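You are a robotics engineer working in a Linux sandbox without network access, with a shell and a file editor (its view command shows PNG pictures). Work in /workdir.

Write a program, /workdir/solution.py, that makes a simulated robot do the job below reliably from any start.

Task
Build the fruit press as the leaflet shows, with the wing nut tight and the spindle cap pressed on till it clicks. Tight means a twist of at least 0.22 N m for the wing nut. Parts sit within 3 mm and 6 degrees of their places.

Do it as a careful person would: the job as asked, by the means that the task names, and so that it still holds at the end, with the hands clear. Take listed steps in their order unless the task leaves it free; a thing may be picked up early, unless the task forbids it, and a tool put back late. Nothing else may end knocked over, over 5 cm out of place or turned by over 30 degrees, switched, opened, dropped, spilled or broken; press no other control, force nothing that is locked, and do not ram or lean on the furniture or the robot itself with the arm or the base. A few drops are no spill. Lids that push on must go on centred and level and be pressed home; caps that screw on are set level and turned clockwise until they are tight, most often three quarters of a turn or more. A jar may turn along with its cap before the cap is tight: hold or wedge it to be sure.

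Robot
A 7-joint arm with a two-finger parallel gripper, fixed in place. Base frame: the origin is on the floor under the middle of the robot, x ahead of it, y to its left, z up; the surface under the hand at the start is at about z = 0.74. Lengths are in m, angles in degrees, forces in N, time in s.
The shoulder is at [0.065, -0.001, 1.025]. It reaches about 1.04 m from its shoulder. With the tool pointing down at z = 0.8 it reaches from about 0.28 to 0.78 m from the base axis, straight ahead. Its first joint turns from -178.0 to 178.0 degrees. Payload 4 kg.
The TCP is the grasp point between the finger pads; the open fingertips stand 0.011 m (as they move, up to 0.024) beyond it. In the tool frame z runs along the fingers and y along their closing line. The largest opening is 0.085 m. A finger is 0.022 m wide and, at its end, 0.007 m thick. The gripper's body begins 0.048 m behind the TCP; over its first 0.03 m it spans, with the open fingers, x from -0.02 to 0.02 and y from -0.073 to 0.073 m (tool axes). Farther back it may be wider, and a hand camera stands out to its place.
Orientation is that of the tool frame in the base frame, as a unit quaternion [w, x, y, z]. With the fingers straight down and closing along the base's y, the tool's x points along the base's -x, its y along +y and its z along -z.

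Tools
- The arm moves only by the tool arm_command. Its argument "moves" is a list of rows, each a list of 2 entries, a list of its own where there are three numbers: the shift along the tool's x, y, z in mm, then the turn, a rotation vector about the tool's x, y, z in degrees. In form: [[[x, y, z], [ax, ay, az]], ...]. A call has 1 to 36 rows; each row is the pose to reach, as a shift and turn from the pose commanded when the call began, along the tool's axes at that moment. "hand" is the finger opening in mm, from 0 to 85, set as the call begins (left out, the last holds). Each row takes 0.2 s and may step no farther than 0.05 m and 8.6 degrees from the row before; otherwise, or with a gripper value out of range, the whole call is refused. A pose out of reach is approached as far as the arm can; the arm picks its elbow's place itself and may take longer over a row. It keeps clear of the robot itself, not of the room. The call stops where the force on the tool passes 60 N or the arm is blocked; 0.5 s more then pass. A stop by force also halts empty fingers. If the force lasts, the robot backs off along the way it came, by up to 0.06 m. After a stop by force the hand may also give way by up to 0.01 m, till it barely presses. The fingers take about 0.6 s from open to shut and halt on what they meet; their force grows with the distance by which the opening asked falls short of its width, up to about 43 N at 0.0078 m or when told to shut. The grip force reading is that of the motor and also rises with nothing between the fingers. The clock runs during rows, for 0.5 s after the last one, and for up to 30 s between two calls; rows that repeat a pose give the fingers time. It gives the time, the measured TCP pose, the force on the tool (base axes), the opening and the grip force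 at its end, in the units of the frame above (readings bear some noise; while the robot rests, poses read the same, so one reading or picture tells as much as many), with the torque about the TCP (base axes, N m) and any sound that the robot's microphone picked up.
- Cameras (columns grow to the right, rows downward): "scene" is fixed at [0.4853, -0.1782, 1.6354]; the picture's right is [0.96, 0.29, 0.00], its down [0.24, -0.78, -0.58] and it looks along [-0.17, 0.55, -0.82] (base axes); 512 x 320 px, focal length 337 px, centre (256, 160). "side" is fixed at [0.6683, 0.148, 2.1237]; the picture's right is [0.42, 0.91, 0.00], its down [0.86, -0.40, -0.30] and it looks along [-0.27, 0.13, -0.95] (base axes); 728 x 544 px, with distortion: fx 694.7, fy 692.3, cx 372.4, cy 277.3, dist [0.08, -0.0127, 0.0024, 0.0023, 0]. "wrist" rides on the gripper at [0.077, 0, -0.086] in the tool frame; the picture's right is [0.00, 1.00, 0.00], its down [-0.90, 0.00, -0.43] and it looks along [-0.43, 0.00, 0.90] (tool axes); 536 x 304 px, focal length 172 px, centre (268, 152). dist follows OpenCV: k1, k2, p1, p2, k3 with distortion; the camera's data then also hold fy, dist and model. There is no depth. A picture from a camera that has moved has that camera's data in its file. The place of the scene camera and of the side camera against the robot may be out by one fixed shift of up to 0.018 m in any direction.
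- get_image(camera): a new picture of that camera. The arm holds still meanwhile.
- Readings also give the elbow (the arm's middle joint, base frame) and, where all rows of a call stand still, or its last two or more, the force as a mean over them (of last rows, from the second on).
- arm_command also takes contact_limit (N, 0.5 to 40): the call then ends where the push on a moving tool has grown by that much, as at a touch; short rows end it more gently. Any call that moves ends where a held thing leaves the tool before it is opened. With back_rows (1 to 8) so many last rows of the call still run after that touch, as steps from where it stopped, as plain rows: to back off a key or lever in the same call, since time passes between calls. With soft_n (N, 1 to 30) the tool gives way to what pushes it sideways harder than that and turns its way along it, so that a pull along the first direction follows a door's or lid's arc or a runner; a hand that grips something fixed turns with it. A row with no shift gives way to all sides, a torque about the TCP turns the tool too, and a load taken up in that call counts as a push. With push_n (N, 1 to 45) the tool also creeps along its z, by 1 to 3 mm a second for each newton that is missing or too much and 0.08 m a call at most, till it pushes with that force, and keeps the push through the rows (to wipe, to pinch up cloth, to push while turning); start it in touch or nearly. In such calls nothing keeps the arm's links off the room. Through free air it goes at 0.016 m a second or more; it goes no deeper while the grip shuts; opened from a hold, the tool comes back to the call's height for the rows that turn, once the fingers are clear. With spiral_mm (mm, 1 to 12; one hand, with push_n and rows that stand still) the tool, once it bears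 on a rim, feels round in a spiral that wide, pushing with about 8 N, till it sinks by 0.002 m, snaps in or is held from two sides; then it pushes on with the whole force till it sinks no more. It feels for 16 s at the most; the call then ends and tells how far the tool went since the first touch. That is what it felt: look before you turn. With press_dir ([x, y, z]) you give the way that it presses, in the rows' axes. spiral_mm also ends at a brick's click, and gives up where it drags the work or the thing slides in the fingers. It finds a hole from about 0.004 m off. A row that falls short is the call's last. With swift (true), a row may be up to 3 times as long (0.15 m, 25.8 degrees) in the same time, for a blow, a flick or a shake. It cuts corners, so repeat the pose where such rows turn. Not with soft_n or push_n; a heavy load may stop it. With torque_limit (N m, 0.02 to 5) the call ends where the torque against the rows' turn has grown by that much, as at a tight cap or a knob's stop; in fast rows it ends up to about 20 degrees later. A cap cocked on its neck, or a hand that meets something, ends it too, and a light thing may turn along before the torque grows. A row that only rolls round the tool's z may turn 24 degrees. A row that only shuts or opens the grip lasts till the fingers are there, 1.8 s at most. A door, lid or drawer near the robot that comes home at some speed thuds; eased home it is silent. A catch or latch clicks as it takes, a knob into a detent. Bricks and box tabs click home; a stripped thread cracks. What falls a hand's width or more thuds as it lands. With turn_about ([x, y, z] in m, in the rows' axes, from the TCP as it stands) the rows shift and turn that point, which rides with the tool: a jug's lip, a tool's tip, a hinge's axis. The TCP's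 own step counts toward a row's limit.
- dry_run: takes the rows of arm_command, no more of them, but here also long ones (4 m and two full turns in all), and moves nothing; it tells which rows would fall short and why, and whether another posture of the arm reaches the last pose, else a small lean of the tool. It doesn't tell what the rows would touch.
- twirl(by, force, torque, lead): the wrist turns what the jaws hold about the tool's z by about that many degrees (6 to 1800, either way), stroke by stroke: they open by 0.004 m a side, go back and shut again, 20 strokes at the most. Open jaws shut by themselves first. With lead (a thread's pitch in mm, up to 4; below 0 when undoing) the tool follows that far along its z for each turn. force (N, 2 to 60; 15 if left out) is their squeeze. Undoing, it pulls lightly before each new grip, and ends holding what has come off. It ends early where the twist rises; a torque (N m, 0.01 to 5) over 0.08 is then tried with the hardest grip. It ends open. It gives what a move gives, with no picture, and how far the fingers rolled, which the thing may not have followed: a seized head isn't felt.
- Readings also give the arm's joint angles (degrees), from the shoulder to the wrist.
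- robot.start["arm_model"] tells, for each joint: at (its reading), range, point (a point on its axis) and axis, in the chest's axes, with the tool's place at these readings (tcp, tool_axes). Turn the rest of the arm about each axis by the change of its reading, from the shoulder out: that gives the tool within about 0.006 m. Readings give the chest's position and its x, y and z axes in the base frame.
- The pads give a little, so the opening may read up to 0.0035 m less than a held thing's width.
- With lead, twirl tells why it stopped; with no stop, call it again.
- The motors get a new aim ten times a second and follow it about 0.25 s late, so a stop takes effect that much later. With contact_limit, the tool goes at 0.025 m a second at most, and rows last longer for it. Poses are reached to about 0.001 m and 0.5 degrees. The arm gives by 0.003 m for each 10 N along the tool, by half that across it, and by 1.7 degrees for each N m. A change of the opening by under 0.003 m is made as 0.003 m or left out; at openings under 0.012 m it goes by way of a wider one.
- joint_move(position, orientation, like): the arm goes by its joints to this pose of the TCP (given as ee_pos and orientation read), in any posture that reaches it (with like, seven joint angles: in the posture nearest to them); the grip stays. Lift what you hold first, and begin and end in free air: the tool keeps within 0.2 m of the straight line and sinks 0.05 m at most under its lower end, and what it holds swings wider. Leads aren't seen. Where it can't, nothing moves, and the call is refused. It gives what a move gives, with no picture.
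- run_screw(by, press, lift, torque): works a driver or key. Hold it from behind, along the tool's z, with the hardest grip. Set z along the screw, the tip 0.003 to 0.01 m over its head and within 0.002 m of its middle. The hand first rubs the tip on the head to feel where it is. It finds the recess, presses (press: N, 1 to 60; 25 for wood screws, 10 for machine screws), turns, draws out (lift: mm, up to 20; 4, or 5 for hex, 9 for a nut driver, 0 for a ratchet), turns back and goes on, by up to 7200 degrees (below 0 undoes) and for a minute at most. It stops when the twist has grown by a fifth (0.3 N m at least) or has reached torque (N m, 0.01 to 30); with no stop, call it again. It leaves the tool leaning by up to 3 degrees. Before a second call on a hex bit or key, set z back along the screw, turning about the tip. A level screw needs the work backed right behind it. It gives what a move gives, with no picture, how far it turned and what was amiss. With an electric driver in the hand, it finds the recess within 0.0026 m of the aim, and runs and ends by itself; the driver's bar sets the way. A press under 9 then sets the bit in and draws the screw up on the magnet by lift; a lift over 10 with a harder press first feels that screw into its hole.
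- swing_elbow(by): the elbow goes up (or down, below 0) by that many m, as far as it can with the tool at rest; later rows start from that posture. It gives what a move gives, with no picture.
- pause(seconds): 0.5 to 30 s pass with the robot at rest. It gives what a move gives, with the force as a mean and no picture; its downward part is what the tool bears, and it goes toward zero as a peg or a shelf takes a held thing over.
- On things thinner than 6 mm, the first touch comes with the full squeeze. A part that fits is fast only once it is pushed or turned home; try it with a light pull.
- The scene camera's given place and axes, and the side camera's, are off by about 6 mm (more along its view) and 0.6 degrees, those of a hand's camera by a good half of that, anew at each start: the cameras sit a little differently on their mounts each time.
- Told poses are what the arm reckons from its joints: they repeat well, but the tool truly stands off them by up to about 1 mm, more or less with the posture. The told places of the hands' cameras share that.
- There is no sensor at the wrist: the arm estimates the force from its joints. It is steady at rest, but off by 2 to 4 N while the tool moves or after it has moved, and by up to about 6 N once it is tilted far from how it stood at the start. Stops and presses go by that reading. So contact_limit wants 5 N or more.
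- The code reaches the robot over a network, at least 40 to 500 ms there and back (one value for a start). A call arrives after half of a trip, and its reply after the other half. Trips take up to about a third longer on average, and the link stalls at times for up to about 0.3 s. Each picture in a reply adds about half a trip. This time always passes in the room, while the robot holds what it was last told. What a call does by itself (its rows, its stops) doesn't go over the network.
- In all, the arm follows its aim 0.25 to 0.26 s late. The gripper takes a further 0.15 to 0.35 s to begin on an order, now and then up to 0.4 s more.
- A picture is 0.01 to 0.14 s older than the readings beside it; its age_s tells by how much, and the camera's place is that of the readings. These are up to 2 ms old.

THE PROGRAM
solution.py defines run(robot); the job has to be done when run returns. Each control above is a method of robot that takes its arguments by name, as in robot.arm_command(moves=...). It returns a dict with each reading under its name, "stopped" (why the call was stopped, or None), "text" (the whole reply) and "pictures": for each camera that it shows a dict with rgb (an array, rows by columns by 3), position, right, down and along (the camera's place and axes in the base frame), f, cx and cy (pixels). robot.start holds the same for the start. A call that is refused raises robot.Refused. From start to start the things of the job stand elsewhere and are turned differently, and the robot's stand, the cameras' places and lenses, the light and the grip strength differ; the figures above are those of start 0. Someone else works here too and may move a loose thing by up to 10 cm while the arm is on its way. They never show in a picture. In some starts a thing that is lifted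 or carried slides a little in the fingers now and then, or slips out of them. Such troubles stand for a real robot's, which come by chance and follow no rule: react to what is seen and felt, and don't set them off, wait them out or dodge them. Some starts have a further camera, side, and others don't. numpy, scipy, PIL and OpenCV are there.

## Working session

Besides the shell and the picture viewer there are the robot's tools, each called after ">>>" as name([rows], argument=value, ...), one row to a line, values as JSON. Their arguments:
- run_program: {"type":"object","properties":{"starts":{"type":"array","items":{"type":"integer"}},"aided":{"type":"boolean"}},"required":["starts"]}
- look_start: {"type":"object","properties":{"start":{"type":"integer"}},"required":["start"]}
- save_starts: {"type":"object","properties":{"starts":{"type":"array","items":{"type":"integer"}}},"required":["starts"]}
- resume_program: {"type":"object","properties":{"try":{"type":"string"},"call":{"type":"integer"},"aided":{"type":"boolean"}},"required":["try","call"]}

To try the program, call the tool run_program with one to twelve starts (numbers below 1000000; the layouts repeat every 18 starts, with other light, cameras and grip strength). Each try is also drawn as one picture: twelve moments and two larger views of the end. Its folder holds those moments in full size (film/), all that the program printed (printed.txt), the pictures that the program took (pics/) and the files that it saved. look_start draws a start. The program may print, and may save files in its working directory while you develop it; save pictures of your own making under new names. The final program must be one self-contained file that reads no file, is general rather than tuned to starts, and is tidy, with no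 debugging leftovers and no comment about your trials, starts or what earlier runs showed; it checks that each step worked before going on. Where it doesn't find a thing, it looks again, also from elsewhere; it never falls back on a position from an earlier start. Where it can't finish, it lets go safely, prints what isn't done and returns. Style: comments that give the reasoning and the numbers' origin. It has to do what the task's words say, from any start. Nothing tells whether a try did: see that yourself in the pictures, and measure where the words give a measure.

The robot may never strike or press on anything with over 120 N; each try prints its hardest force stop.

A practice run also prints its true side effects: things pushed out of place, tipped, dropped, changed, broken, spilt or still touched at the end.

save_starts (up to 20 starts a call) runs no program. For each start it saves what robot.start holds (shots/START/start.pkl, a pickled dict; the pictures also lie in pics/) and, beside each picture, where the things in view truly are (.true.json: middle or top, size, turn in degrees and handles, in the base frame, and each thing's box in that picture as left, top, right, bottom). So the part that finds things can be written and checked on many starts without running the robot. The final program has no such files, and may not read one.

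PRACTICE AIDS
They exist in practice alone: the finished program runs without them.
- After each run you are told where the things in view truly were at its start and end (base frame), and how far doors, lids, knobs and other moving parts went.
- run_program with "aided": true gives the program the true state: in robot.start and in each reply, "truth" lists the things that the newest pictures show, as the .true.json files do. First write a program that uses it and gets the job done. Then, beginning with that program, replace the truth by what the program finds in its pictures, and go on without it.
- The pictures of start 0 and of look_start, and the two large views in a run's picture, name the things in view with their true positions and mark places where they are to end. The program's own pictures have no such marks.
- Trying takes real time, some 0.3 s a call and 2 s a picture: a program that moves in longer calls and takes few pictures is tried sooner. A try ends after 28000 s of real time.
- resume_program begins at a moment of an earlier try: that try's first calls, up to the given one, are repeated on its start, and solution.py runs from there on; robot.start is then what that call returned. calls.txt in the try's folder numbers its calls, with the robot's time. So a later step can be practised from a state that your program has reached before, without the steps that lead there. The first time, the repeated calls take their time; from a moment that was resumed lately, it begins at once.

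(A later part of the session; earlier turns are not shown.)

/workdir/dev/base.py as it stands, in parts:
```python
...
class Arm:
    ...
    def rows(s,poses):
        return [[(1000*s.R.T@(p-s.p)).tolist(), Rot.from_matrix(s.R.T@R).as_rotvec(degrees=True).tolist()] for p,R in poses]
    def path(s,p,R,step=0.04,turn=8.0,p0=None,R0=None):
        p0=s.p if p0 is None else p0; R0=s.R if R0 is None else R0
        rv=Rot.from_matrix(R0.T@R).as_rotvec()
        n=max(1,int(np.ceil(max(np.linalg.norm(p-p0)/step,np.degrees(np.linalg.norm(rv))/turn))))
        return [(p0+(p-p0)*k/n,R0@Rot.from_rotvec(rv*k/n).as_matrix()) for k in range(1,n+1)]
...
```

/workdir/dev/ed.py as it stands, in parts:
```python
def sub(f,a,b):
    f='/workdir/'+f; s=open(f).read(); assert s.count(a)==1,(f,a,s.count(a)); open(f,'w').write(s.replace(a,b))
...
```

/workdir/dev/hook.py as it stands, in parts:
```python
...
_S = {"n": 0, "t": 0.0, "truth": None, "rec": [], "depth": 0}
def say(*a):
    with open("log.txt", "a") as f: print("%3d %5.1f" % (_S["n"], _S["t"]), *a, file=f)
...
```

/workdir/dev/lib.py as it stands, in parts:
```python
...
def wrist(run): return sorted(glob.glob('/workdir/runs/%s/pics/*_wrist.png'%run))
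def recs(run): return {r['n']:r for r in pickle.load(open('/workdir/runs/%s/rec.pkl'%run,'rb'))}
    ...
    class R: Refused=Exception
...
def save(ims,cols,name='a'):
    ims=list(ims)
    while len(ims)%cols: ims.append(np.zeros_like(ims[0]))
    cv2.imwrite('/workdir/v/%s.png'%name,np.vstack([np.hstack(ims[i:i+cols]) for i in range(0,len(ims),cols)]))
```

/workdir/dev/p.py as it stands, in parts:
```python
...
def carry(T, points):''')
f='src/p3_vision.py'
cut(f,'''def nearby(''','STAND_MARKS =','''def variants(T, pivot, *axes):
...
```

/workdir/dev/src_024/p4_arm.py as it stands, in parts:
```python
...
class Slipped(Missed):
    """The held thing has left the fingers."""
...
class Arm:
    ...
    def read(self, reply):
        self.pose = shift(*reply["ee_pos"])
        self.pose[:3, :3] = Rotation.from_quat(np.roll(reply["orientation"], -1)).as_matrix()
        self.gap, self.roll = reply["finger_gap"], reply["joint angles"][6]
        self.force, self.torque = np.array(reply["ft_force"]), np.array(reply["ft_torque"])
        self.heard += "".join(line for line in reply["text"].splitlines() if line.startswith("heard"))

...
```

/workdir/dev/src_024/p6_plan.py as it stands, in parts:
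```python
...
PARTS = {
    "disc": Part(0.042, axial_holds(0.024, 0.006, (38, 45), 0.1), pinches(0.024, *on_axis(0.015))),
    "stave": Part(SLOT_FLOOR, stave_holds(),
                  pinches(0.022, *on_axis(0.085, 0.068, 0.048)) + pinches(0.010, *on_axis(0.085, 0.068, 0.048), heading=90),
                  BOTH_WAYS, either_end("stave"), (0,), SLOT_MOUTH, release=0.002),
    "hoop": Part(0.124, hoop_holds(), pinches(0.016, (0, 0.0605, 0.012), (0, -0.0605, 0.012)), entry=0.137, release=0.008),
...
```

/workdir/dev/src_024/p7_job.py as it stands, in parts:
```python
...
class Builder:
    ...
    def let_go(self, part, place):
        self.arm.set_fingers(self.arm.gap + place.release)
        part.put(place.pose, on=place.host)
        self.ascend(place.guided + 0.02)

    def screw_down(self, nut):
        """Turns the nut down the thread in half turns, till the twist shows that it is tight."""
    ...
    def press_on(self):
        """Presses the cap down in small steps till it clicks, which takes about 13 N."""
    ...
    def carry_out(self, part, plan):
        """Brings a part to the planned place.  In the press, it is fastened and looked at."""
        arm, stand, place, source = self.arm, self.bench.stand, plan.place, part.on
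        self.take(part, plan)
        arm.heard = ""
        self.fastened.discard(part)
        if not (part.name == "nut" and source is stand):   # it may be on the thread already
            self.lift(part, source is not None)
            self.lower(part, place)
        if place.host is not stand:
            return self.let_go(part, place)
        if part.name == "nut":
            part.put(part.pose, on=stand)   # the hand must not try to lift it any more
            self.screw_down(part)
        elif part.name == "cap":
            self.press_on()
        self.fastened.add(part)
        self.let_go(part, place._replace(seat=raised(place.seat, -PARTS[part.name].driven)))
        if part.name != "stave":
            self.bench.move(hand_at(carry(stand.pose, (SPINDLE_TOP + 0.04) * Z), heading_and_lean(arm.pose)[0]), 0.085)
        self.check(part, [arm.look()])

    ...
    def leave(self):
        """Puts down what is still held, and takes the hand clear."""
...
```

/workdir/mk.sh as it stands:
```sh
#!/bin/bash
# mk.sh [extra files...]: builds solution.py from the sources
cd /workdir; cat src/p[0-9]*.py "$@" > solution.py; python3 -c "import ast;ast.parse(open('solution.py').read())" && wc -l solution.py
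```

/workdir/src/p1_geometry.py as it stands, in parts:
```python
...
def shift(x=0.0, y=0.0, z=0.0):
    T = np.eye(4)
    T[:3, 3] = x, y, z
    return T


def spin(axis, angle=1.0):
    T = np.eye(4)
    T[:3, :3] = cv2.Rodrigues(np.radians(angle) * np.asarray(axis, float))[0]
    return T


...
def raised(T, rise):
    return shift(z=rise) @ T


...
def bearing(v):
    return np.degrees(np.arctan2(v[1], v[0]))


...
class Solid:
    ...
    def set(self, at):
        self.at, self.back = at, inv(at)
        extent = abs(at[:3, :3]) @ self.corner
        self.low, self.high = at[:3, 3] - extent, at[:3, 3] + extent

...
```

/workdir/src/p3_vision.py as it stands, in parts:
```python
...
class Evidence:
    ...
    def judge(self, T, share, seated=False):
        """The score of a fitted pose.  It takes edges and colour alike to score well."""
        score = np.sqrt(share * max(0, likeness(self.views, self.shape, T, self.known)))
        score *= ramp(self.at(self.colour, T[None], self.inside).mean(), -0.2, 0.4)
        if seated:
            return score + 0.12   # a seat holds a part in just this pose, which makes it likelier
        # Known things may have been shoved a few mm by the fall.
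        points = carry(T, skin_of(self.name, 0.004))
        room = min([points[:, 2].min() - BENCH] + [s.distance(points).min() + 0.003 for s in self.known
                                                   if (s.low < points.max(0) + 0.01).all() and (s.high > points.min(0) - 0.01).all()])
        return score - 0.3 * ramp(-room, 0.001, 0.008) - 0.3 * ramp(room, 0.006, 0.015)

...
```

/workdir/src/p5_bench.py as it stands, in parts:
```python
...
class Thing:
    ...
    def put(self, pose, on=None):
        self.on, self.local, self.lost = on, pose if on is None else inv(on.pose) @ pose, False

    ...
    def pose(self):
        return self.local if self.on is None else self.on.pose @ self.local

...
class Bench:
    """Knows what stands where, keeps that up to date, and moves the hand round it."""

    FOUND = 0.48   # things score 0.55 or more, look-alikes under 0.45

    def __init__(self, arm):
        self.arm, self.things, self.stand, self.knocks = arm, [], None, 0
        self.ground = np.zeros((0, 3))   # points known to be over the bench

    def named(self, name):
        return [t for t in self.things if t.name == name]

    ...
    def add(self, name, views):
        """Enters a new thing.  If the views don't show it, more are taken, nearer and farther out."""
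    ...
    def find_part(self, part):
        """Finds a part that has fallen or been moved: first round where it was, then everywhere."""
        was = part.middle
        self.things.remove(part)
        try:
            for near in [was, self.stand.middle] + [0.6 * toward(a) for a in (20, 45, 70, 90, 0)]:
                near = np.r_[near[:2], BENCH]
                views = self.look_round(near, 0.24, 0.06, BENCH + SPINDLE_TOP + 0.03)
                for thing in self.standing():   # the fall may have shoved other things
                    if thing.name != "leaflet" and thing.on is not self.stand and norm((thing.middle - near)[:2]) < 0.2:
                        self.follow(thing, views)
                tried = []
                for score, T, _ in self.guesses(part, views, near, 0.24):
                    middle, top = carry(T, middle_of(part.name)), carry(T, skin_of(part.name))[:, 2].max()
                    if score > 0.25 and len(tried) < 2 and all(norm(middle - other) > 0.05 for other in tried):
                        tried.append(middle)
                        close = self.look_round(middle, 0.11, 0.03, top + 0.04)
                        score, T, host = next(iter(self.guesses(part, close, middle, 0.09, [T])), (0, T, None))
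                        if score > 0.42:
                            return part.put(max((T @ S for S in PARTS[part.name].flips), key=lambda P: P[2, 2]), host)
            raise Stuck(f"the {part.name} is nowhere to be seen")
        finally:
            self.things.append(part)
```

View /workdir/v/a.png

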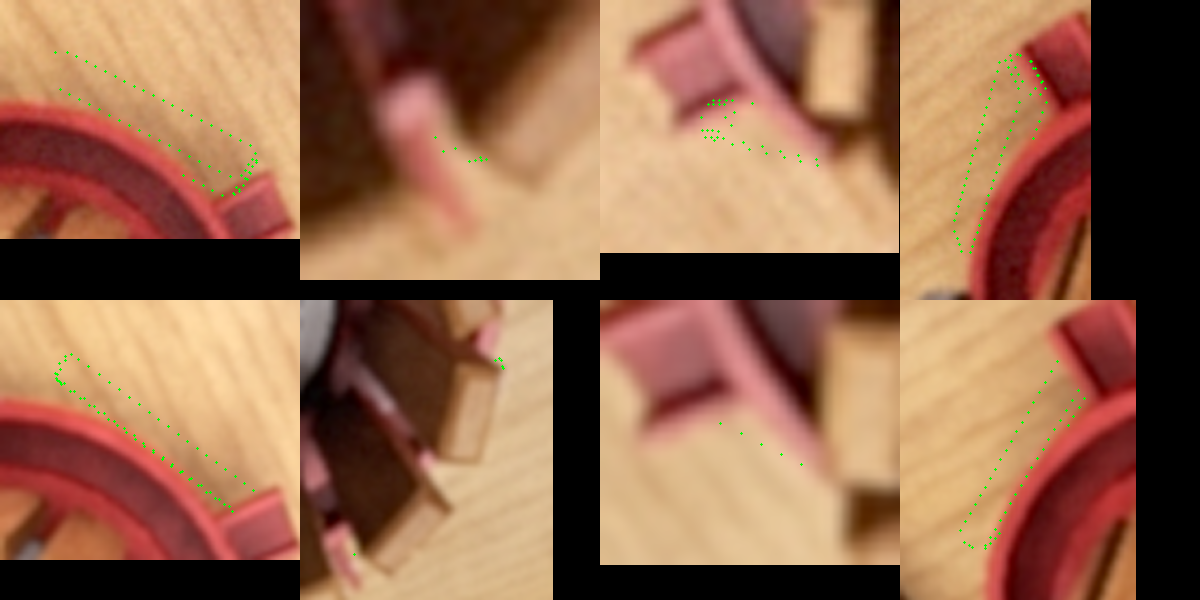

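```bash
cd /workdir/dev; cat > /tmp/e.py <<'E'
from ed import *
sub('src/p3_vision.py',"return score + 0.12 ","return score + 0.22 ")
sub('src/p5_bench.py',"                        if score > 0.42:\n","                        if score > self.FOUND:\n")
sub('src/p5_bench.py',"    FOUND = 0.48   # things score 0.55 or more, look-alikes under 0.45","    FOUND = 0.49   # things score 0.55 or more; look-alikes, such as ruddy shadows, up to 0.47")
sub('src/p7_job.py','''        if part.name == "nut":
            part.put(part.pose, on=stand)   # the hand must not try to lift it any more
            self.screw_down(part)
        elif part.name == "cap":
            self.press_on()
        self.fastened.add(part)
        self.let_go(part, place._replace(seat=raised(place.seat, -PARTS[part.name].driven)))
''','''        if PARTS[part.name].driven:
            grip = part.local
            part.put(part.pose, on=stand)   # the hand must not try to lift it any more
            if part.name == "nut":
                self.screw_down(part)
            else:
                self.press_on()
            self.fastened.add(part)
            turn = bearing((inv(stand.pose) @ arm.pose @ grip)[:3, 0])
            place = place._replace(seat=shift(z=PARTS[part.name].low) @ spin(Z, turn))
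        self.let_go(part, place)
''')
E
python3 - <<'E'
import sys; sys.path.insert(0,'.'); exec(open('/tmp/e.py').read())
E
for s in 3 12 6 10 14 17 0 15; do echo $s $(grep -c "lowered stave" ../runs/024_start$s/log.txt) $(awk '/PLAN stave/{if(n)printf "%d ",n; n=0} /held stave/{n++} END{print n}' ../runs/024_start$s/log.txt); done; for s in 3 12 6 10 14 17; do echo $s $(grep -E "held (disc|hoop|plate|block|collar|nut|cap)" ../runs/024_start$s/log.txt | awk '{print $4}' | uniq -c | awk '{printf "%s:%s ",$2,$1}'); done
```

```text
3 12 1 3 1 1 1 1 1 1 2 4 1 1
12 12 1 1 2 1 1 1 1 1 3 2 1 1
6 12 1 1 1 1 2 1 1 1 7 1 1 1
10 12 1 1 1 1 1 1 1 1 1 1 1 1
14 12 1 1 1 1 1 1 1 1 1 2 1 2
17 12 1 1 1 1 1 1 1 1 1 2 1 1
0 12 1 2 1 1 1 1 1 1 1 1 1 1
15 12 1 1 1 1 1 1 3 1 1 1 1 2
3 disc:1 hoop:1 plate:1 block:1 collar:1 nut:1 cap:1
12 disc:1 hoop:1 plate:1 block:1 collar:1 nut:1 cap:1
6 disc:1 hoop:1 plate:1 block:2 collar:2 nut:1 cap:2
10 disc:1 hoop:1 plate:2 block:1 collar:1 nut:2 cap:1
14 disc:1 hoop:1 plate:1 block:1 collar:1 nut:1 cap:1
17 disc:1 hoop:1 plate:1 block:2 collar:2 nut:1 cap:2
```

```bash
cd /workdir; for f in runs/0{19,20,22,23,24}_*/log.txt; do awk -v f=$f '/ send .* 0 .*gap/{ if ($0 ~ /send 1 0 /) {g=$2; gl=$0} } /TROUBLE Slipped|TROUBLE  *$|SLIP/{print f, "gripped", g, "slip", $2; getline; print "   ", substr($0,1,110)}' $f; done 2>/dev/null | head -40; grep -l "left the tool" runs/*/log.txt | wc -l; grep -h "left the tool" runs/*/log.txt | cut -c1-100 | head -30
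```

```text
runs/022_start0/log.txt gripped 507.0 slip 511.1
    245 511.1    send 14 None  [0.3389, 0.4204, 0.9711] err [-8.3, -67.9, -20.8] 2.4 F [-0.5, 0.1, -0.6] Tz 0.08 g
runs/022_start0/log.txt gripped 766.7 slip 771.1
    365 771.1    send 17 None  [0.4375, 0.4242, 0.9098] err [90.8, -63.5, -81.3] 8.5 F [-0.3, -1.0, -1.0] Tz 0.04 
runs/022_start8/log.txt gripped 447.3 slip 449.4
    224 449.4    send 13 None  [0.1994, 0.5354, 0.7956] err [-188.5, 30.7, -195.2] 20.3 F [1.0, -2.0, 1.4] Tz -0.2
runs/023_start3/log.txt gripped 676.0 slip 718.7
    333 718.7    send 19 None  [0.4777, 0.409, 0.9486] err [24.8, 114.8, 172.6] 81.5 F [-7.0, -3.5, -12.8] Tz 0.45
runs/024_start0/log.txt gripped 195.7 slip 199.9
     86 199.9    send 14 None  [0.3521, 0.5993, 0.9324] err [-12.6, 45.7, 20.9] 8.1 F [0.6, -1.0, -0.3] Tz -0.05 g
runs/024_start3/log.txt gripped 465.4 slip 469.2
    232 469.2    send 15 None  [0.3751, 0.4, 0.8879] err [-43.9, -123.8, -102.5] 7.2 F [-0.5, -0.1, -1.3] Tz 0.29 
12
lifted t 378.9 [0.2053, 0.5695, 0.8926] F [0.4, -0.7, -0.4] T [0.11, 0.08, 0.03] gap 0.0205 0.0 j7 -
 25  78.8    send 21 None  [0.1404, 0.4128, 1.0103] err [-209.8, -69.4, 14.9] 74.9 F [0.4, -1.5, -1.
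 24  70.4    send 17 None  [0.1507, 0.4131, 0.7988] err [-196.1, -69.1, -197.6] 45.1 F [0.4, -1.7, -
158 338.0    send 16 None  [0.3415, 0.3728, 0.9996] err [12.5, -49.0, 88.8] 6.3 F [-0.2, -1.3, -0.9]
191 373.1    send 21 None  [0.6663, 0.1486, 1.0546] err [217.9, -373.5, 1.1] 74.0 F [-1.6, -2.4, 0.2
 24  71.8    send 15 None  [0.3481, 0.4043, 0.9646] err [-153.9, -115.0, -32.4] 8.6 F [0.6, -1.7, 2.
 79 185.1    send 2 None  [0.2769, 0.6023, 0.8756] err [0.5, -0.1, 0.6] 0.1 F [0.4, 0.0, -0.1] Tz -0
231 431.9    send 21 None  [0.6504, 0.0496, 0.8616] err [213.1, -390.3, -190.4] 69.8 F [1.4, -1.5, 0
288 559.2    send 16 None  [0.3825, 0.2539, 0.9362] err [-36.6, -269.8, -53.4] 20.6 F [-0.7, -0.1, -
245 511.1    send 14 None  [0.3389, 0.4204, 0.9711] err [-8.3, -67.9, -20.8] 2.4 F [-0.5, 0.1, -0.6]
365 771.1    send 17 None  [0.4375, 0.4242, 0.9098] err [90.8, -63.5, -81.3] 8.5 F [-0.3, -1.0, -1.0
224 449.4    send 13 None  [0.1994, 0.5354, 0.7956] err [-188.5, 30.7, -195.2] 20.3 F [1.0, -2.0, 1.
 86 199.9    send 14 None  [0.3521, 0.5993, 0.9324] err [-12.6, 45.7, 20.9] 8.1 F [0.6, -1.0, -0.3] 
232 469.2    send 15 None  [0.3751, 0.4, 0.8879] err [-43.9, -123.8, -102.5] 7.2 F [-0.5, -0.1, -1.3
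```

```bash
cd /workdir; cat > dev/drop.py <<'E'


# ---- practice: let parts fall on the way, to exercise the recovery
import random as _random
_D = {"P": {"stave": 0.3, "disc": 0.5, "hoop": 0.5, "plate": 0.6, "block": 0.6, "collar": 0.6, "nut": 0.8, "cap": 0.9}, "seen": set(), "failed": set(), "res": []}
_lower0 = Builder.lower
def _lower_drop(self, part, place):
    r = _D.setdefault("r", _random.Random(int(self.bench.stand.pose[0, 3] * 1e6)))
    if part not in _D["seen"] and r.random() < _D["P"][part.name]:
        arm = self.arm; old = arm.send
        def send(rows, opening=None, **k):
            del arm.send
            n = r.randrange(1, len(rows))
            old(rows[:n]); old((rows + rows[-1:] * 3)[n:n + 3], arm.gap + 0.012); say("DROP", part.name, np.round(part.middle, 3)); _D["dropped"] = True
            raise Slipped("dropped")
        arm.send = send
    _D["seen"].add(part)
    return _lower0(self, part, place)
Builder.lower = _lower_drop
_fit_part0 = Builder.fit_part
def _fit_part(self, part, seat):
    if part in _D["failed"]: return
    _D["dropped"] = False; n0 = _S["n"]
    try:
        _fit_part0(self, part, seat)
        if _D["dropped"]: say("RESULT ok", part.name, _S["n"] - n0); _D["res"].append(part.name + "+")
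    except Stuck as e:
        say("RESULT FAILED", part.name, _S["n"] - n0, e); _D["failed"].add(part); _D["res"].append(part.name + "-")
        if part.name not in ("stave", "disc", "hoop"): raise
        self.leave(); self.bench.knocks = 0
        if part.lost: self.bench.things.remove(part)
Builder.fit_part = _fit_part
_run1 = run
def run(robot):
    _run1(robot); print(*_D["res"])
E
./mk.sh dev/hook.py dev/drop.py
```

```text
2004 solution.py
```

>>> run_program(starts=[19,21,22,24,25,26,27,29], aided=true)

```text
start 19: the program ran to its end; ended at 1546 s after 576 calls; force stops 0; side effects: none; picture: runs/025_start19/film.png
truly, at the start (base frame, m): press stand middle [0.37, 0.515, 0.847], turned -147.0 degrees; drain disc middle [0.387, 0.211, 0.752], turned 68.0 degrees; pressing plate middle [0.64, 0.152, 0.782], turned -100.0 degrees; basket hoop middle [0.051, 0.776, 0.748], turned 52.0 degrees; pressing block middle [0.562, 0.46, 0.75], turned 67.0 degrees; thrust collar middle [0.014, 0.631, 0.745], turned 130.0 degrees; oak stave middle [0.238, 0.71, 0.793], turned -44.0 degrees; oak stave middle [0.617, 0.389, 0.793], turned -45.0 degrees; oak stave middle [0.146, 0.615, 0.793], turned -44.0 degrees; oak stave middle [0.524, 0.296, 0.793], turned -45.0 degrees; oak stave middle [0.648, 0.421, 0.793], turned -45.0 degrees; oak stave middle [0.177, 0.647, 0.793], turned -44.0 degrees; oak stave middle [0.555, 0.327, 0.793], turned -45.0 degrees; oak stave middle [0.085, 0.552, 0.793], turned -44.0 degrees; oak stave middle [0.207, 0.678, 0.793], turned -44.0 degrees; oak stave middle [0.586, 0.358, 0.793], turned -45.0 degrees
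truly, at the end (base frame, m): press stand middle [0.37, 0.515, 0.847], turned -147.0 degrees; drain disc middle [0.377, 0.503, 0.794], turned 101.0 degrees; pressing plate middle [0.377, 0.503, 0.848], turned -2.0 degrees; basket hoop middle [0.379, 0.502, 0.873], turned 11.0 degrees; pressing block middle [0.407, 0.487, 0.89], turned 41.0 degrees; thrust collar middle [0.014, 0.631, 0.745], turned 130.0 degrees; oak stave middle [0.403, 0.556, 0.829], turned 154.0 degrees; oak stave middle [0.425, 0.536, 0.829], turned -57.0 degrees; oak stave middle [0.325, 0.53, 0.829], turned -117.0 degrees; oak stave middle [0.41, 0.455, 0.829], turned -147.0 degrees; oak stave middle [0.351, 0.452, 0.829], turned -27.0 degrees; oak stave middle [0.345, 0.551, 0.829], turned 34.0 degrees; oak stave middle [0.43, 0.478, 0.83], turned 64.0 degrees; oak stave middle [0.328, 0.471, 0.829], turned -57.0 degrees; oak stave middle [0.373, 0.561, 0.83], turned 4.0 degrees; oak stave middle [0.435, 0.507, 0.829], turned -87.0 degrees
Stopped, as the block is nowhere to be seen.  Not fitted: block, collar, nut, cap
t 1546
stave+ stave+ stave+ stave+ stave+ stave+ stave+ plate+ block-

start 21: the program ran to its end; ended at 5730 s after 2793 calls; force stops 0; side effects: none; picture: runs/025_start21/film.png
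truly, at the start (base frame, m): press stand middle [0.423, 0.511, 0.847], turned 21.0 degrees; drain disc middle [0.225, 0.388, 0.752], turned -50.0 degrees; pressing plate middle [0.731, 0.106, 0.782], turned 146.0 degrees; basket hoop middle [0.076, 0.741, 0.748], turned 87.0 degrees; pressing block middle [0.508, 0.357, 0.75], turned 43.0 degrees; thrust collar middle [0.382, 0.254, 0.745], turned -76.0 degrees; oak stave middle [0.256, 0.629, 0.793], turned -42.0 degrees; oak stave middle [0.617, 0.247, 0.793], turned -45.0 degrees; oak stave middle [0.167, 0.531, 0.793], turned -42.0 degrees; oak stave middle [0.524, 0.153, 0.793], turned -45.0 degrees; oak stave middle [0.648, 0.278, 0.793], turned -45.0 degrees; oak stave middle [0.197, 0.564, 0.793], turned -42.0 degrees; oak stave middle [0.555, 0.184, 0.793], turned -45.0 degrees; oak stave middle [0.108, 0.466, 0.793], turned -42.0 degrees; oak stave middle [0.227, 0.596, 0.793], turned -42.0 degrees; oak stave middle [0.586, 0.216, 0.793], turned -45.0 degrees
truly, at the end (base frame, m): press stand middle [0.425, 0.508, 0.847], turned 23.0 degrees; drain disc middle [0.408, 0.472, 0.809], turned -36.0 degrees; pressing plate middle [0.341, 0.339, 0.782], turned 38.0 degrees; basket hoop middle [0.42, 0.52, 0.872], turned 51.0 degrees; pressing block middle [0.508, 0.357, 0.75], turned 43.0 degrees; thrust collar middle [0.382, 0.254, 0.745], turned -76.0 degrees; oak stave middle [0.427, 0.578, 0.829], turned -7.0 degrees; oak stave middle [0.455, 0.567, 0.829], turned -37.0 degrees; oak stave middle [0.363, 0.527, 0.829], turned -97.0 degrees; oak stave middle [0.295, 0.511, 0.745], turned 154.0 degrees; oak stave middle [0.473, 0.543, 0.829], turned 113.0 degrees; oak stave middle [0.374, 0.555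, 0.829], turned 53.0 degrees; oak stave middle [0.467, 0.486, 0.829], turned -127.0 degrees; oak stave middle [0.106, 0.474, 0.767], turned -51.0 degrees; oak stave middle [0.398, 0.573, 0.829], turned -157.0 degrees; oak stave middle [0.478, 0.513, 0.829], turned -97.0 degrees
solution.py:1451: RuntimeWarning: invalid value encountered in arcsin
  slant, heel = 180 - tilt_of(T), abs(np.degrees(np.arcsin(T[2, 1])))
Stopped, as the plate does not go home.  Not fitted: plate, block, collar, nut, cap
t 5730
disc- stave+ stave+ stave+ stave- stave- stave- stave- stave+ hoop+ plate-

start 22: the program ran to its end; ended at 2244 s after 963 calls; force stops 4, the hardest at 73 N; side effects: none; picture: runs/025_start22/film.png
truly, at the start (base frame, m): press stand middle [0.476, 0.464, 0.847], turned 131.0 degrees; drain disc middle [0.394, 0.648, 0.752], turned -62.0 degrees; pressing plate middle [0.721, 0.284, 0.782], turned -121.0 degrees; basket hoop middle [0.136, 0.785, 0.748], turned -34.0 degrees; pressing block middle [0.58, 0.14, 0.75], turned -24.0 degrees; thrust collar middle [0.32, 0.559, 0.745], turned 9.0 degrees; oak stave middle [0.23, 0.658, 0.793], turned -46.0 degrees; oak stave middle [0.571, 0.314, 0.793], turned -43.0 degrees; oak stave middle [0.136, 0.566, 0.793], turned -46.0 degrees; oak stave middle [0.482, 0.217, 0.793], turned -43.0 degrees; oak stave middle [0.601, 0.346, 0.793], turned -43.0 degrees; oak stave middle [0.167, 0.597, 0.793], turned -46.0 degrees; oak stave middle [0.512, 0.249, 0.793], turned -43.0 degrees; oak stave middle [0.073, 0.504, 0.793], turned -46.0 degrees; oak stave middle [0.199, 0.627, 0.793], turned -46.0 degrees; oak stave middle [0.542, 0.281, 0.793], turned -43.0 degrees
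truly, at the end (base frame, m): press stand middle [0.396, 0.5, 0.847], turned 127.0 degrees; drain disc middle [0.386, 0.492, 0.794], turned -113.0 degrees; pressing plate middle [0.385, 0.492, 0.848], turned -115.0 degrees; basket hoop middle [0.389, 0.491, 0.873], turned -29.0 degrees; pressing block middle [0.386, 0.493, 0.901], turned -83.0 degrees; thrust collar middle [0.385, 0.492, 0.916], turned -6.0 degrees; oak stave middle [0.409, 0.546, 0.83], turned -24.0 degrees; oak stave middle [0.352, 0.538, 0.83], turned 37.0 degrees; oak stave middle [0.335, 0.515, 0.83], turned 67.0 degrees; oak stave middle [0.393, 0.435, 0.829], turned 7.0 degrees; oak stave middle [0.444, 0.5, 0.829], turned -83.0 degrees; oak stave middle [0.236, 0.522, 0.745], turned 44.0 degrees; oak stave middle [0.42, 0.445, 0.83], turned -143.0 degrees; oak stave middle [0.34, 0.458, 0.83], turned -53.0 degrees; oak stave middle [0.379, 0.55, 0.83], turned 7.0 degrees; oak stave middle [0.439, 0.47, 0.829], turned -113.0 degrees
Stopped, as the arm ran into something.  Not fitted: nut, cap
t 2244
disc+ stave- stave+ stave+ stave+ stave+ plate+ block+ collar+ nut-

start 24: the program ran to its end; ended at 79 s after 50 calls; force stops 0; side effects: none; picture: runs/025_start24/film.png
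truly, at the start (base frame, m): press stand middle [0.329, 0.561, 0.847], turned -122.0 degrees; drain disc middle [0.147, 0.473, 0.752], turned -73.0 degrees; pressing plate middle [0.717, 0.301, 0.782], turned 105.0 degrees; basket hoop middle [0.053, 0.759, 0.748], turned 79.0 degrees; pressing block middle [0.49, 0.421, 0.75], turned -123.0 degrees; thrust collar middle [0.361, 0.21, 0.745], turned -136.0 degrees; oak stave middle [0.216, 0.702, 0.793], turned -43.0 degrees; oak stave middle [0.582, 0.344, 0.793], turned -57.0 degrees; oak stave middle [0.126, 0.605, 0.793], turned -43.0 degrees; oak stave middle [0.471, 0.272, 0.793], turned -57.0 degrees; oak stave middle [0.619, 0.368, 0.793], turned -57.0 degrees; oak stave middle [0.156, 0.637, 0.793], turned -43.0 degrees; oak stave middle [0.508, 0.296, 0.793], turned -57.0 degrees; oak stave middle [0.067, 0.54, 0.793], turned -43.0 degrees; oak stave middle [0.186, 0.669, 0.793], turned -43.0 degrees; oak stave middle [0.545, 0.32, 0.793], turned -57.0 degrees
truly, at the end (base frame, m): press stand middle [0.349, 0.644, 0.847], turned -120.0 degrees; drain disc middle [0.147, 0.473, 0.752], turned -73.0 degrees; pressing plate middle [0.717, 0.301, 0.782], turned 105.0 degrees; basket hoop middle [0.053, 0.759, 0.748], turned 79.0 degrees; pressing block middle [0.49, 0.421, 0.75], turned -123.0 degrees; thrust collar middle [0.361, 0.21, 0.745], turned -136.0 degrees; oak stave middle [0.216, 0.702, 0.793], turned -43.0 degrees; oak stave middle [0.582, 0.344, 0.793], turned -57.0 degrees; oak stave middle [0.126, 0.605, 0.793], turned -43.0 degrees; oak stave middle [0.471, 0.272, 0.793], turned -57.0 degrees; oak stave middle [0.619, 0.368, 0.793], turned -57.0 degrees; oak stave middle [0.156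, 0.637, 0.793], turned -43.0 degrees; oak stave middle [0.508, 0.296, 0.793], turned -57.0 degrees; oak stave middle [0.067, 0.54, 0.793], turned -43.0 degrees; oak stave middle [0.186, 0.669, 0.793], turned -43.0 degrees; oak stave middle [0.545, 0.32, 0.793], turned -57.0 degrees
Stopped, as the stand is nowhere to be seen.  Not fitted: disc, stave, hoop, plate, block, collar, nut, cap
t 79

start 25: the program ran to its end; ended at 1801 s after 769 calls; force stops 0; side effects: none; picture: runs/025_start25/film.png
truly, at the start (base frame, m): press stand middle [0.428, 0.474, 0.847], turned -44.0 degrees; drain disc middle [0.194, 0.414, 0.752], turned -41.0 degrees; pressing plate middle [0.652, 0.116, 0.782], turned 3.0 degrees; basket hoop middle [0.104, 0.764, 0.748], turned -158.0 degrees; pressing block middle [0.73, 0.309, 0.75], turned 172.0 degrees; thrust collar middle [0.31, 0.341, 0.745], turned 88.0 degrees; oak stave middle [0.335, 0.745, 0.793], turned -28.0 degrees; oak stave middle [0.613, 0.367, 0.793], turned -34.0 degrees; oak stave middle [0.273, 0.628, 0.793], turned -28.0 degrees; oak stave middle [0.539, 0.258, 0.793], turned -34.0 degrees; oak stave middle [0.638, 0.404, 0.793], turned -34.0 degrees; oak stave middle [0.294, 0.667, 0.793], turned -28.0 degrees; oak stave middle [0.564, 0.295, 0.793], turned -34.0 degrees; oak stave middle [0.232, 0.551, 0.793], turned -28.0 degrees; oak stave middle [0.314, 0.706, 0.793], turned -28.0 degrees; oak stave middle [0.588, 0.331, 0.793], turned -34.0 degrees
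truly, at the end (base frame, m): press stand middle [0.428, 0.474, 0.847], turned -44.0 degrees; drain disc middle [0.437, 0.484, 0.794], turned -41.0 degrees; pressing plate middle [0.437, 0.484, 0.848], turned 83.0 degrees; basket hoop middle [0.25, 0.433, 0.748], turned -116.0 degrees; pressing block middle [0.437, 0.485, 0.901], turned 136.0 degrees; thrust collar middle [0.437, 0.485, 0.916], turned 112.0 degrees; oak stave middle [0.395, 0.524, 0.829], turned -134.0 degrees; oak stave middle [0.477, 0.526, 0.829], turned -44.0 degrees; oak stave middle [0.451, 0.54, 0.829], turned -14.0 degrees; oak stave middle [0.453, 0.428, 0.829], turned 16.0 degrees; oak stave middle [0.493, 0.5, 0.829], turned -74.0 degrees; oak stave middle [0.396, 0.442, 0.829], turned -44.0 degrees; oak stave middle [0.479, 0.443, 0.829], turned -135.0 degrees; oak stave middle [0.382, 0.468, 0.829], turned -74.0 degrees; oak stave middle [0.421, 0.54, 0.829], turned -164.0 degrees; oak stave middle [0.493, 0.47, 0.829], turned -104.0 degrees
The fruit press is built.
t 1801
stave+ stave+ hoop- plate+ nut+ cap+

start 26: the program ran to its end; ended at 1148 s after 441 calls; force stops 0; side effects: none; picture: runs/025_start26/film.png
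truly, at the start (base frame, m): press stand middle [0.378, 0.498, 0.847], turned -50.0 degrees; drain disc middle [0.155, 0.439, 0.752], turned -39.0 degrees; pressing plate middle [0.511, 0.043, 0.782], turned 143.0 degrees; basket hoop middle [-0.015, 0.733, 0.748], turned -12.0 degrees; pressing block middle [0.308, 0.31, 0.75], turned -12.0 degrees; thrust collar middle [0.2, 0.537, 0.745], turned 38.0 degrees; oak stave middle [0.207, 0.697, 0.793], turned -38.0 degrees; oak stave middle [0.655, 0.303, 0.793], turned -56.0 degrees; oak stave middle [0.125, 0.593, 0.793], turned -38.0 degrees; oak stave middle [0.546, 0.228, 0.793], turned -56.0 degrees; oak stave middle [0.692, 0.328, 0.793], turned -56.0 degrees; oak stave middle [0.152, 0.628, 0.793], turned -38.0 degrees; oak stave middle [0.583, 0.253, 0.793], turned -56.0 degrees; oak stave middle [0.07, 0.524, 0.793], turned -38.0 degrees; oak stave middle [0.179, 0.663, 0.793], turned -38.0 degrees; oak stave middle [0.619, 0.278, 0.793], turned -56.0 degrees
truly, at the end (base frame, m): press stand middle [0.378, 0.498, 0.847], turned -50.0 degrees; drain disc middle [0.389, 0.506, 0.794], turned -11.0 degrees; pressing plate middle [0.388, 0.506, 0.848], turned -149.0 degrees; basket hoop middle [0.388, 0.508, 0.872], turned -47.0 degrees; pressing block middle [0.388, 0.505, 0.901], turned -45.0 degrees; thrust collar middle [0.2, 0.537, 0.745], turned 38.0 degrees; oak stave middle [0.378, 0.563, 0.829], turned -170.0 degrees; oak stave middle [0.432, 0.543, 0.829], turned -51.0 degrees; oak stave middle [0.333, 0.526, 0.829], turned -109.0 degrees; oak stave middle [0.425, 0.462, 0.829], turned -141.0 degrees; oak stave middle [0.368, 0.452, 0.829], turned -20.0 degrees; oak stave middle [0.35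, 0.55, 0.829], turned 40.0 degrees; oak stave middle [0.442, 0.486, 0.829], turned -110.0 degrees; oak stave middle [0.344, 0.469, 0.829], turned -50.0 degrees; oak stave middle [0.408, 0.561, 0.829], turned -21.0 degrees; oak stave middle [0.445, 0.516, 0.829], turned -80.0 degrees
Stopped, as the block is nowhere to be seen.  Not fitted: block, collar, nut, cap
t 1148
stave+ stave+ plate+ block-

start 27: the program ran to its end; ended at 1556 s after 640 calls; force stops 0; side effects: none; picture: runs/025_start27/film.png
truly, at the start (base frame, m): press stand middle [0.45, 0.441, 0.847], turned -38.0 degrees; drain disc middle [0.144, 0.413, 0.752], turned -47.0 degrees; pressing plate middle [0.617, 0.073, 0.782], turned 69.0 degrees; basket hoop middle [0.038, 0.655, 0.748], turned 37.0 degrees; pressing block middle [0.483, 0.265, 0.75], turned 44.0 degrees; thrust collar middle [0.327, 0.605, 0.745], turned -33.0 degrees; oak stave middle [0.292, 0.707, 0.793], turned -38.0 degrees; oak stave middle [0.592, 0.259, 0.793], turned -48.0 degrees; oak stave middle [0.211, 0.603, 0.793], turned -38.0 degrees; oak stave middle [0.494, 0.171, 0.793], turned -48.0 degrees; oak stave middle [0.625, 0.288, 0.793], turned -48.0 degrees; oak stave middle [0.238, 0.638, 0.793], turned -38.0 degrees; oak stave middle [0.527, 0.2, 0.793], turned -48.0 degrees; oak stave middle [0.157, 0.533, 0.793], turned -38.0 degrees; oak stave middle [0.265, 0.673, 0.793], turned -38.0 degrees; oak stave middle [0.559, 0.23, 0.793], turned -48.0 degrees
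truly, at the end (base frame, m): press stand middle [0.45, 0.441, 0.847], turned -38.0 degrees; drain disc middle [0.459, 0.452, 0.794], turned -121.0 degrees; pressing plate middle [0.458, 0.451, 0.848], turned 120.0 degrees; basket hoop middle [0.458, 0.453, 0.872], turned -35.0 degrees; pressing block middle [0.458, 0.452, 0.901], turned 142.0 degrees; thrust collar middle [0.458, 0.452, 0.916], turned -41.0 degrees; oak stave middle [0.405, 0.429, 0.829], turned -67.0 degrees; oak stave middle [0.503, 0.416, 0.829], turned -128.0 degrees; oak stave middle [0.437, 0.505, 0.829], turned 22.0 degrees; oak stave middle [0.423, 0.406, 0.829], turned -37.0 degrees; oak stave middle [0.516, 0.444, 0.829], turned -98.0 degrees; oak stave middle [0.466, 0.509, 0.829], turned -8.0 degrees; oak stave middle [0.451, 0.394, 0.829], turned -8.0 degrees; oak stave middle [0.401, 0.459, 0.829], turned -98.0 degrees; oak stave middle [0.494, 0.498, 0.829], turned -38.0 degrees; oak stave middle [0.48, 0.398, 0.829], turned 22.0 degrees
The fruit press is built.
t 1556
stave+ stave- stave+ hoop+ block+ cap+

start 29: the program ran to its end; ended at 2209 s after 790 calls; force stops 0; side effects: none; picture: runs/025_start29/film.png
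truly, at the start (base frame, m): press stand middle [0.358, 0.601, 0.847], turned 55.0 degrees; drain disc middle [0.202, 0.447, 0.752], turned -38.0 degrees; pressing plate middle [0.73, 0.249, 0.782], turned -144.0 degrees; basket hoop middle [-0.041, 0.731, 0.748], turned -126.0 degrees; pressing block middle [0.431, 0.367, 0.75], turned -50.0 degrees; thrust collar middle [0.08, 0.477, 0.745], turned -149.0 degrees; oak stave middle [0.257, 0.784, 0.793], turned -38.0 degrees; oak stave middle [0.575, 0.372, 0.793], turned -42.0 degrees; oak stave middle [0.176, 0.68, 0.793], turned -38.0 degrees; oak stave middle [0.486, 0.275, 0.793], turned -42.0 degrees; oak stave middle [0.604, 0.405, 0.793], turned -42.0 degrees; oak stave middle [0.203, 0.715, 0.793], turned -38.0 degrees; oak stave middle [0.516, 0.307, 0.793], turned -42.0 degrees; oak stave middle [0.121, 0.611, 0.793], turned -38.0 degrees; oak stave middle [0.23, 0.749, 0.793], turned -38.0 degrees; oak stave middle [0.545, 0.34, 0.793], turned -42.0 degrees
truly, at the end (base frame, m): press stand middle [0.358, 0.601, 0.847], turned 55.0 degrees; drain disc middle [0.347, 0.608, 0.794], turned -55.0 degrees; pressing plate middle [0.346, 0.608, 0.848], turned -116.0 degrees; basket hoop middle [0.346, 0.61, 0.873], turned -160.0 degrees; pressing block middle [0.347, 0.609, 0.901], turned -125.0 degrees; thrust collar middle [0.328, 0.609, 0.837], turned -98.0 degrees; oak stave middle [0.209, 0.487, 0.745], turned -34.0 degrees; oak stave middle [0.38, 0.656, 0.829], turned -35.0 degrees; oak stave middle [0.322, 0.661, 0.83], turned 25.0 degrees; oak stave middle [0.371, 0.558, 0.83], turned 25.0 degrees; oak stave middle [0.398, 0.633, 0.83], turned -65.0 degrees; oak stave middle [0.351, 0.666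, 0.829], turned -5.0 degrees; oak stave middle [0.393, 0.576, 0.83], turned -125.0 degrees; oak stave middle [0.304, 0.561, 0.808], turned -103.0 degrees; oak stave middle [0.299, 0.641, 0.829], turned -125.0 degrees; oak stave middle [0.403, 0.604, 0.83], turned -95.0 degrees
Stopped, as the collar is nowhere to be seen.  Not fitted: collar, nut, cap
t 2209
disc+ stave+ stave- stave- plate+ collar-
```

```bash
cd /workdir; cut -c1-150 runs/025_start24/log.txt | grep -v send | head; grep -c . runs/025_start24/log.txt; cd dev; cat > t31.py <<'E'
from lib import *
run='025_start24'; R=recs(run); print(list(R))
fs=wrist(run)[-len(R):]
ims=[cv2.resize(cv2.imread(f),None,fx=0.6,fy=0.6,interpolation=cv2.INTER_AREA) for f in fs]
save(ims,5)
for n,r in R.items():
    t=r['truth']; t=t['things'] if isinstance(t,dict) else t
    print(n,[x['centre'] for x in t or [] if 'stand' in x['name']],end=' ')
E
python3 t31.py
```

```text
 48  71.3 TROUBLE Stuck the stand is nowhere to be seen
 50  79.4 END
28
[2, 4, 6, 8, 10, 12, 14, 16, 18, 20, 22, 24, 26, 28, 30, 32, 34, 36, 38, 40, 42, 44, 46, 48]
2 [[0.329, 0.561, 0.847]] 4 [[0.329, 0.561, 0.847]] 6 [[0.329, 0.561, 0.847]] 8 [[0.329, 0.561, 0.847]] 10 [[0.329, 0.561, 0.847]] 12 [[0.346, 0.629, 0.847]] 14 [[0.349, 0.644, 0.847]] 16 [[0.349, 0.644, 0.847]] 18 [[0.349, 0.644, 0.847]] 20 [[0.349, 0.644, 0.847]] 22 [[0.349, 0.644, 0.847]] 24 [[0.349, 0.644, 0.847]] 26 [[0.349, 0.644, 0.847]] 28 [[0.349, 0.644, 0.847]] 30 [[0.349, 0.644, 0.847]] 32 [[0.349, 0.644, 0.847]] 34 [[0.349, 0.644, 0.847]] 36 [[0.349, 0.644, 0.847]] 38 [[0.349, 0.644, 0.847]] 40 [[0.349, 0.644, 0.847]] 42 [[0.349, 0.644, 0.847]] 44 [[0.349, 0.644, 0.847]] 46 [[0.349, 0.644, 0.847]] 48 [[0.349, 0.644, 0.847]] 
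```

View /workdir/v/a.png

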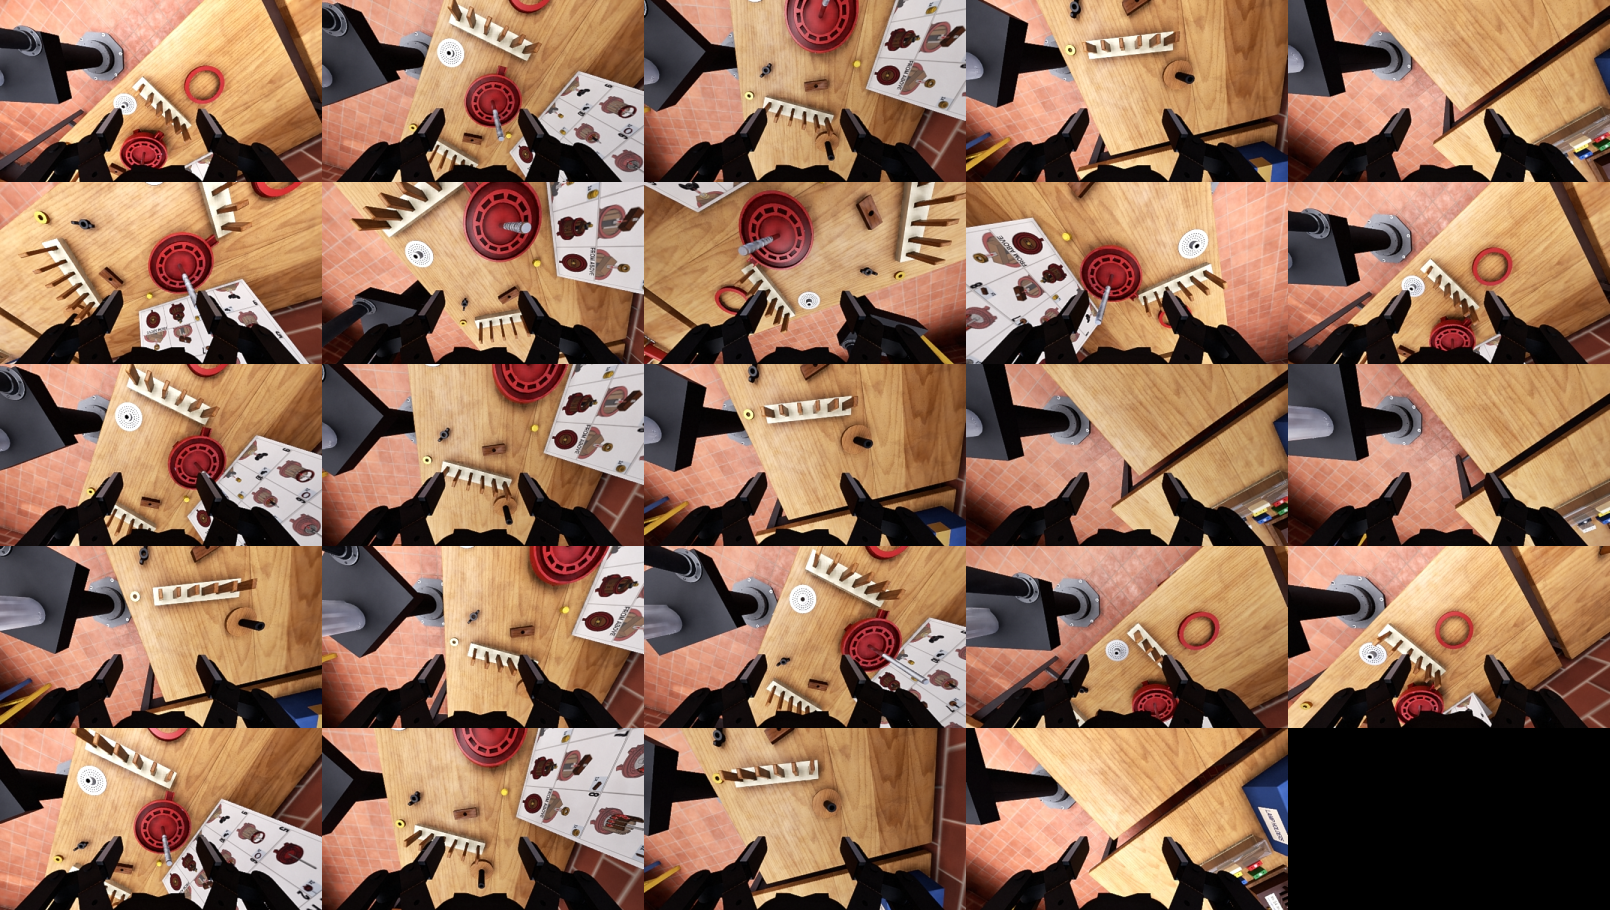

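```bash
cd /workdir/dev; python3 -c "
from lib import *
R=recs('025_start24'); print(R[20]['mount'])"
cd ..; for s in 19 21 22 25 26 27 29; do echo == $s; grep RESULT runs/025_start$s/log.txt | cut -c1-100 | awk '{$2="";$3=""; printf "%s; ", $0}'; echo; done
```

```text
[-0.0059 -0.0086  0.0005 -1.3412  2.1263  0.612 ]
== 19
66   ok stave 24; 90   ok stave 24; 114   ok stave 24; 162   ok stave 48; 186   ok stave 24; 235   ok stave 49; 381   ok stave 107; 454   ok plate 41; 574   FAILED block 120 the block is nowhere to be seen; 
== 21
42   FAILED disc 24 the hand cannot get at the disc; 90   ok stave 46; 181   ok stave 69; 229   ok stave 37; 883   FAILED stave 654 the stave does not go home; 1112   FAILED stave 227 the stave is nowhere to be seen; 1447   FAILED stave 333 the hand cannot get at the stave; 1825   FAILED stave 376 the hand cannot get at the stave; 1851   ok stave 24; 1895   ok hoop 25; 2791   FAILED plate 896 the plate does not go home; 
== 22
43   ok disc 25; 255   FAILED stave 168 the stave is nowhere to be seen; 594   ok stave 130; 637   ok stave 43; 672   ok stave 35; 696   ok stave 24; 752   ok plate 24; 788   ok block 36; 812   ok collar 24; 959   FAILED nut 147 the arm ran into something; 
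== 25
122   ok stave 69; 239   ok stave 47; 524   FAILED hoop 246 dropped; 567   ok plate 41; 700   ok nut 109; 767   ok cap 67; 
== 26
147   ok stave 24; 192   ok stave 45; 295   ok plate 36; 439   FAILED block 144 the block is nowhere to be seen; 
== 27
78   ok stave 47; 244   FAILED stave 155 the stave is nowhere to be seen; 306   ok stave 24; 415   ok hoop 39; 469   ok block 36; 638   ok cap 42; 
== 29
42   ok disc 24; 237   ok stave 173; 430   FAILED stave 168 the stave is nowhere to be seen; 560   FAILED stave 128 the stave is nowhere to be seen; 680   ok plate 36; 788   FAILED collar 96 the collar is nowhere to be seen; 
```

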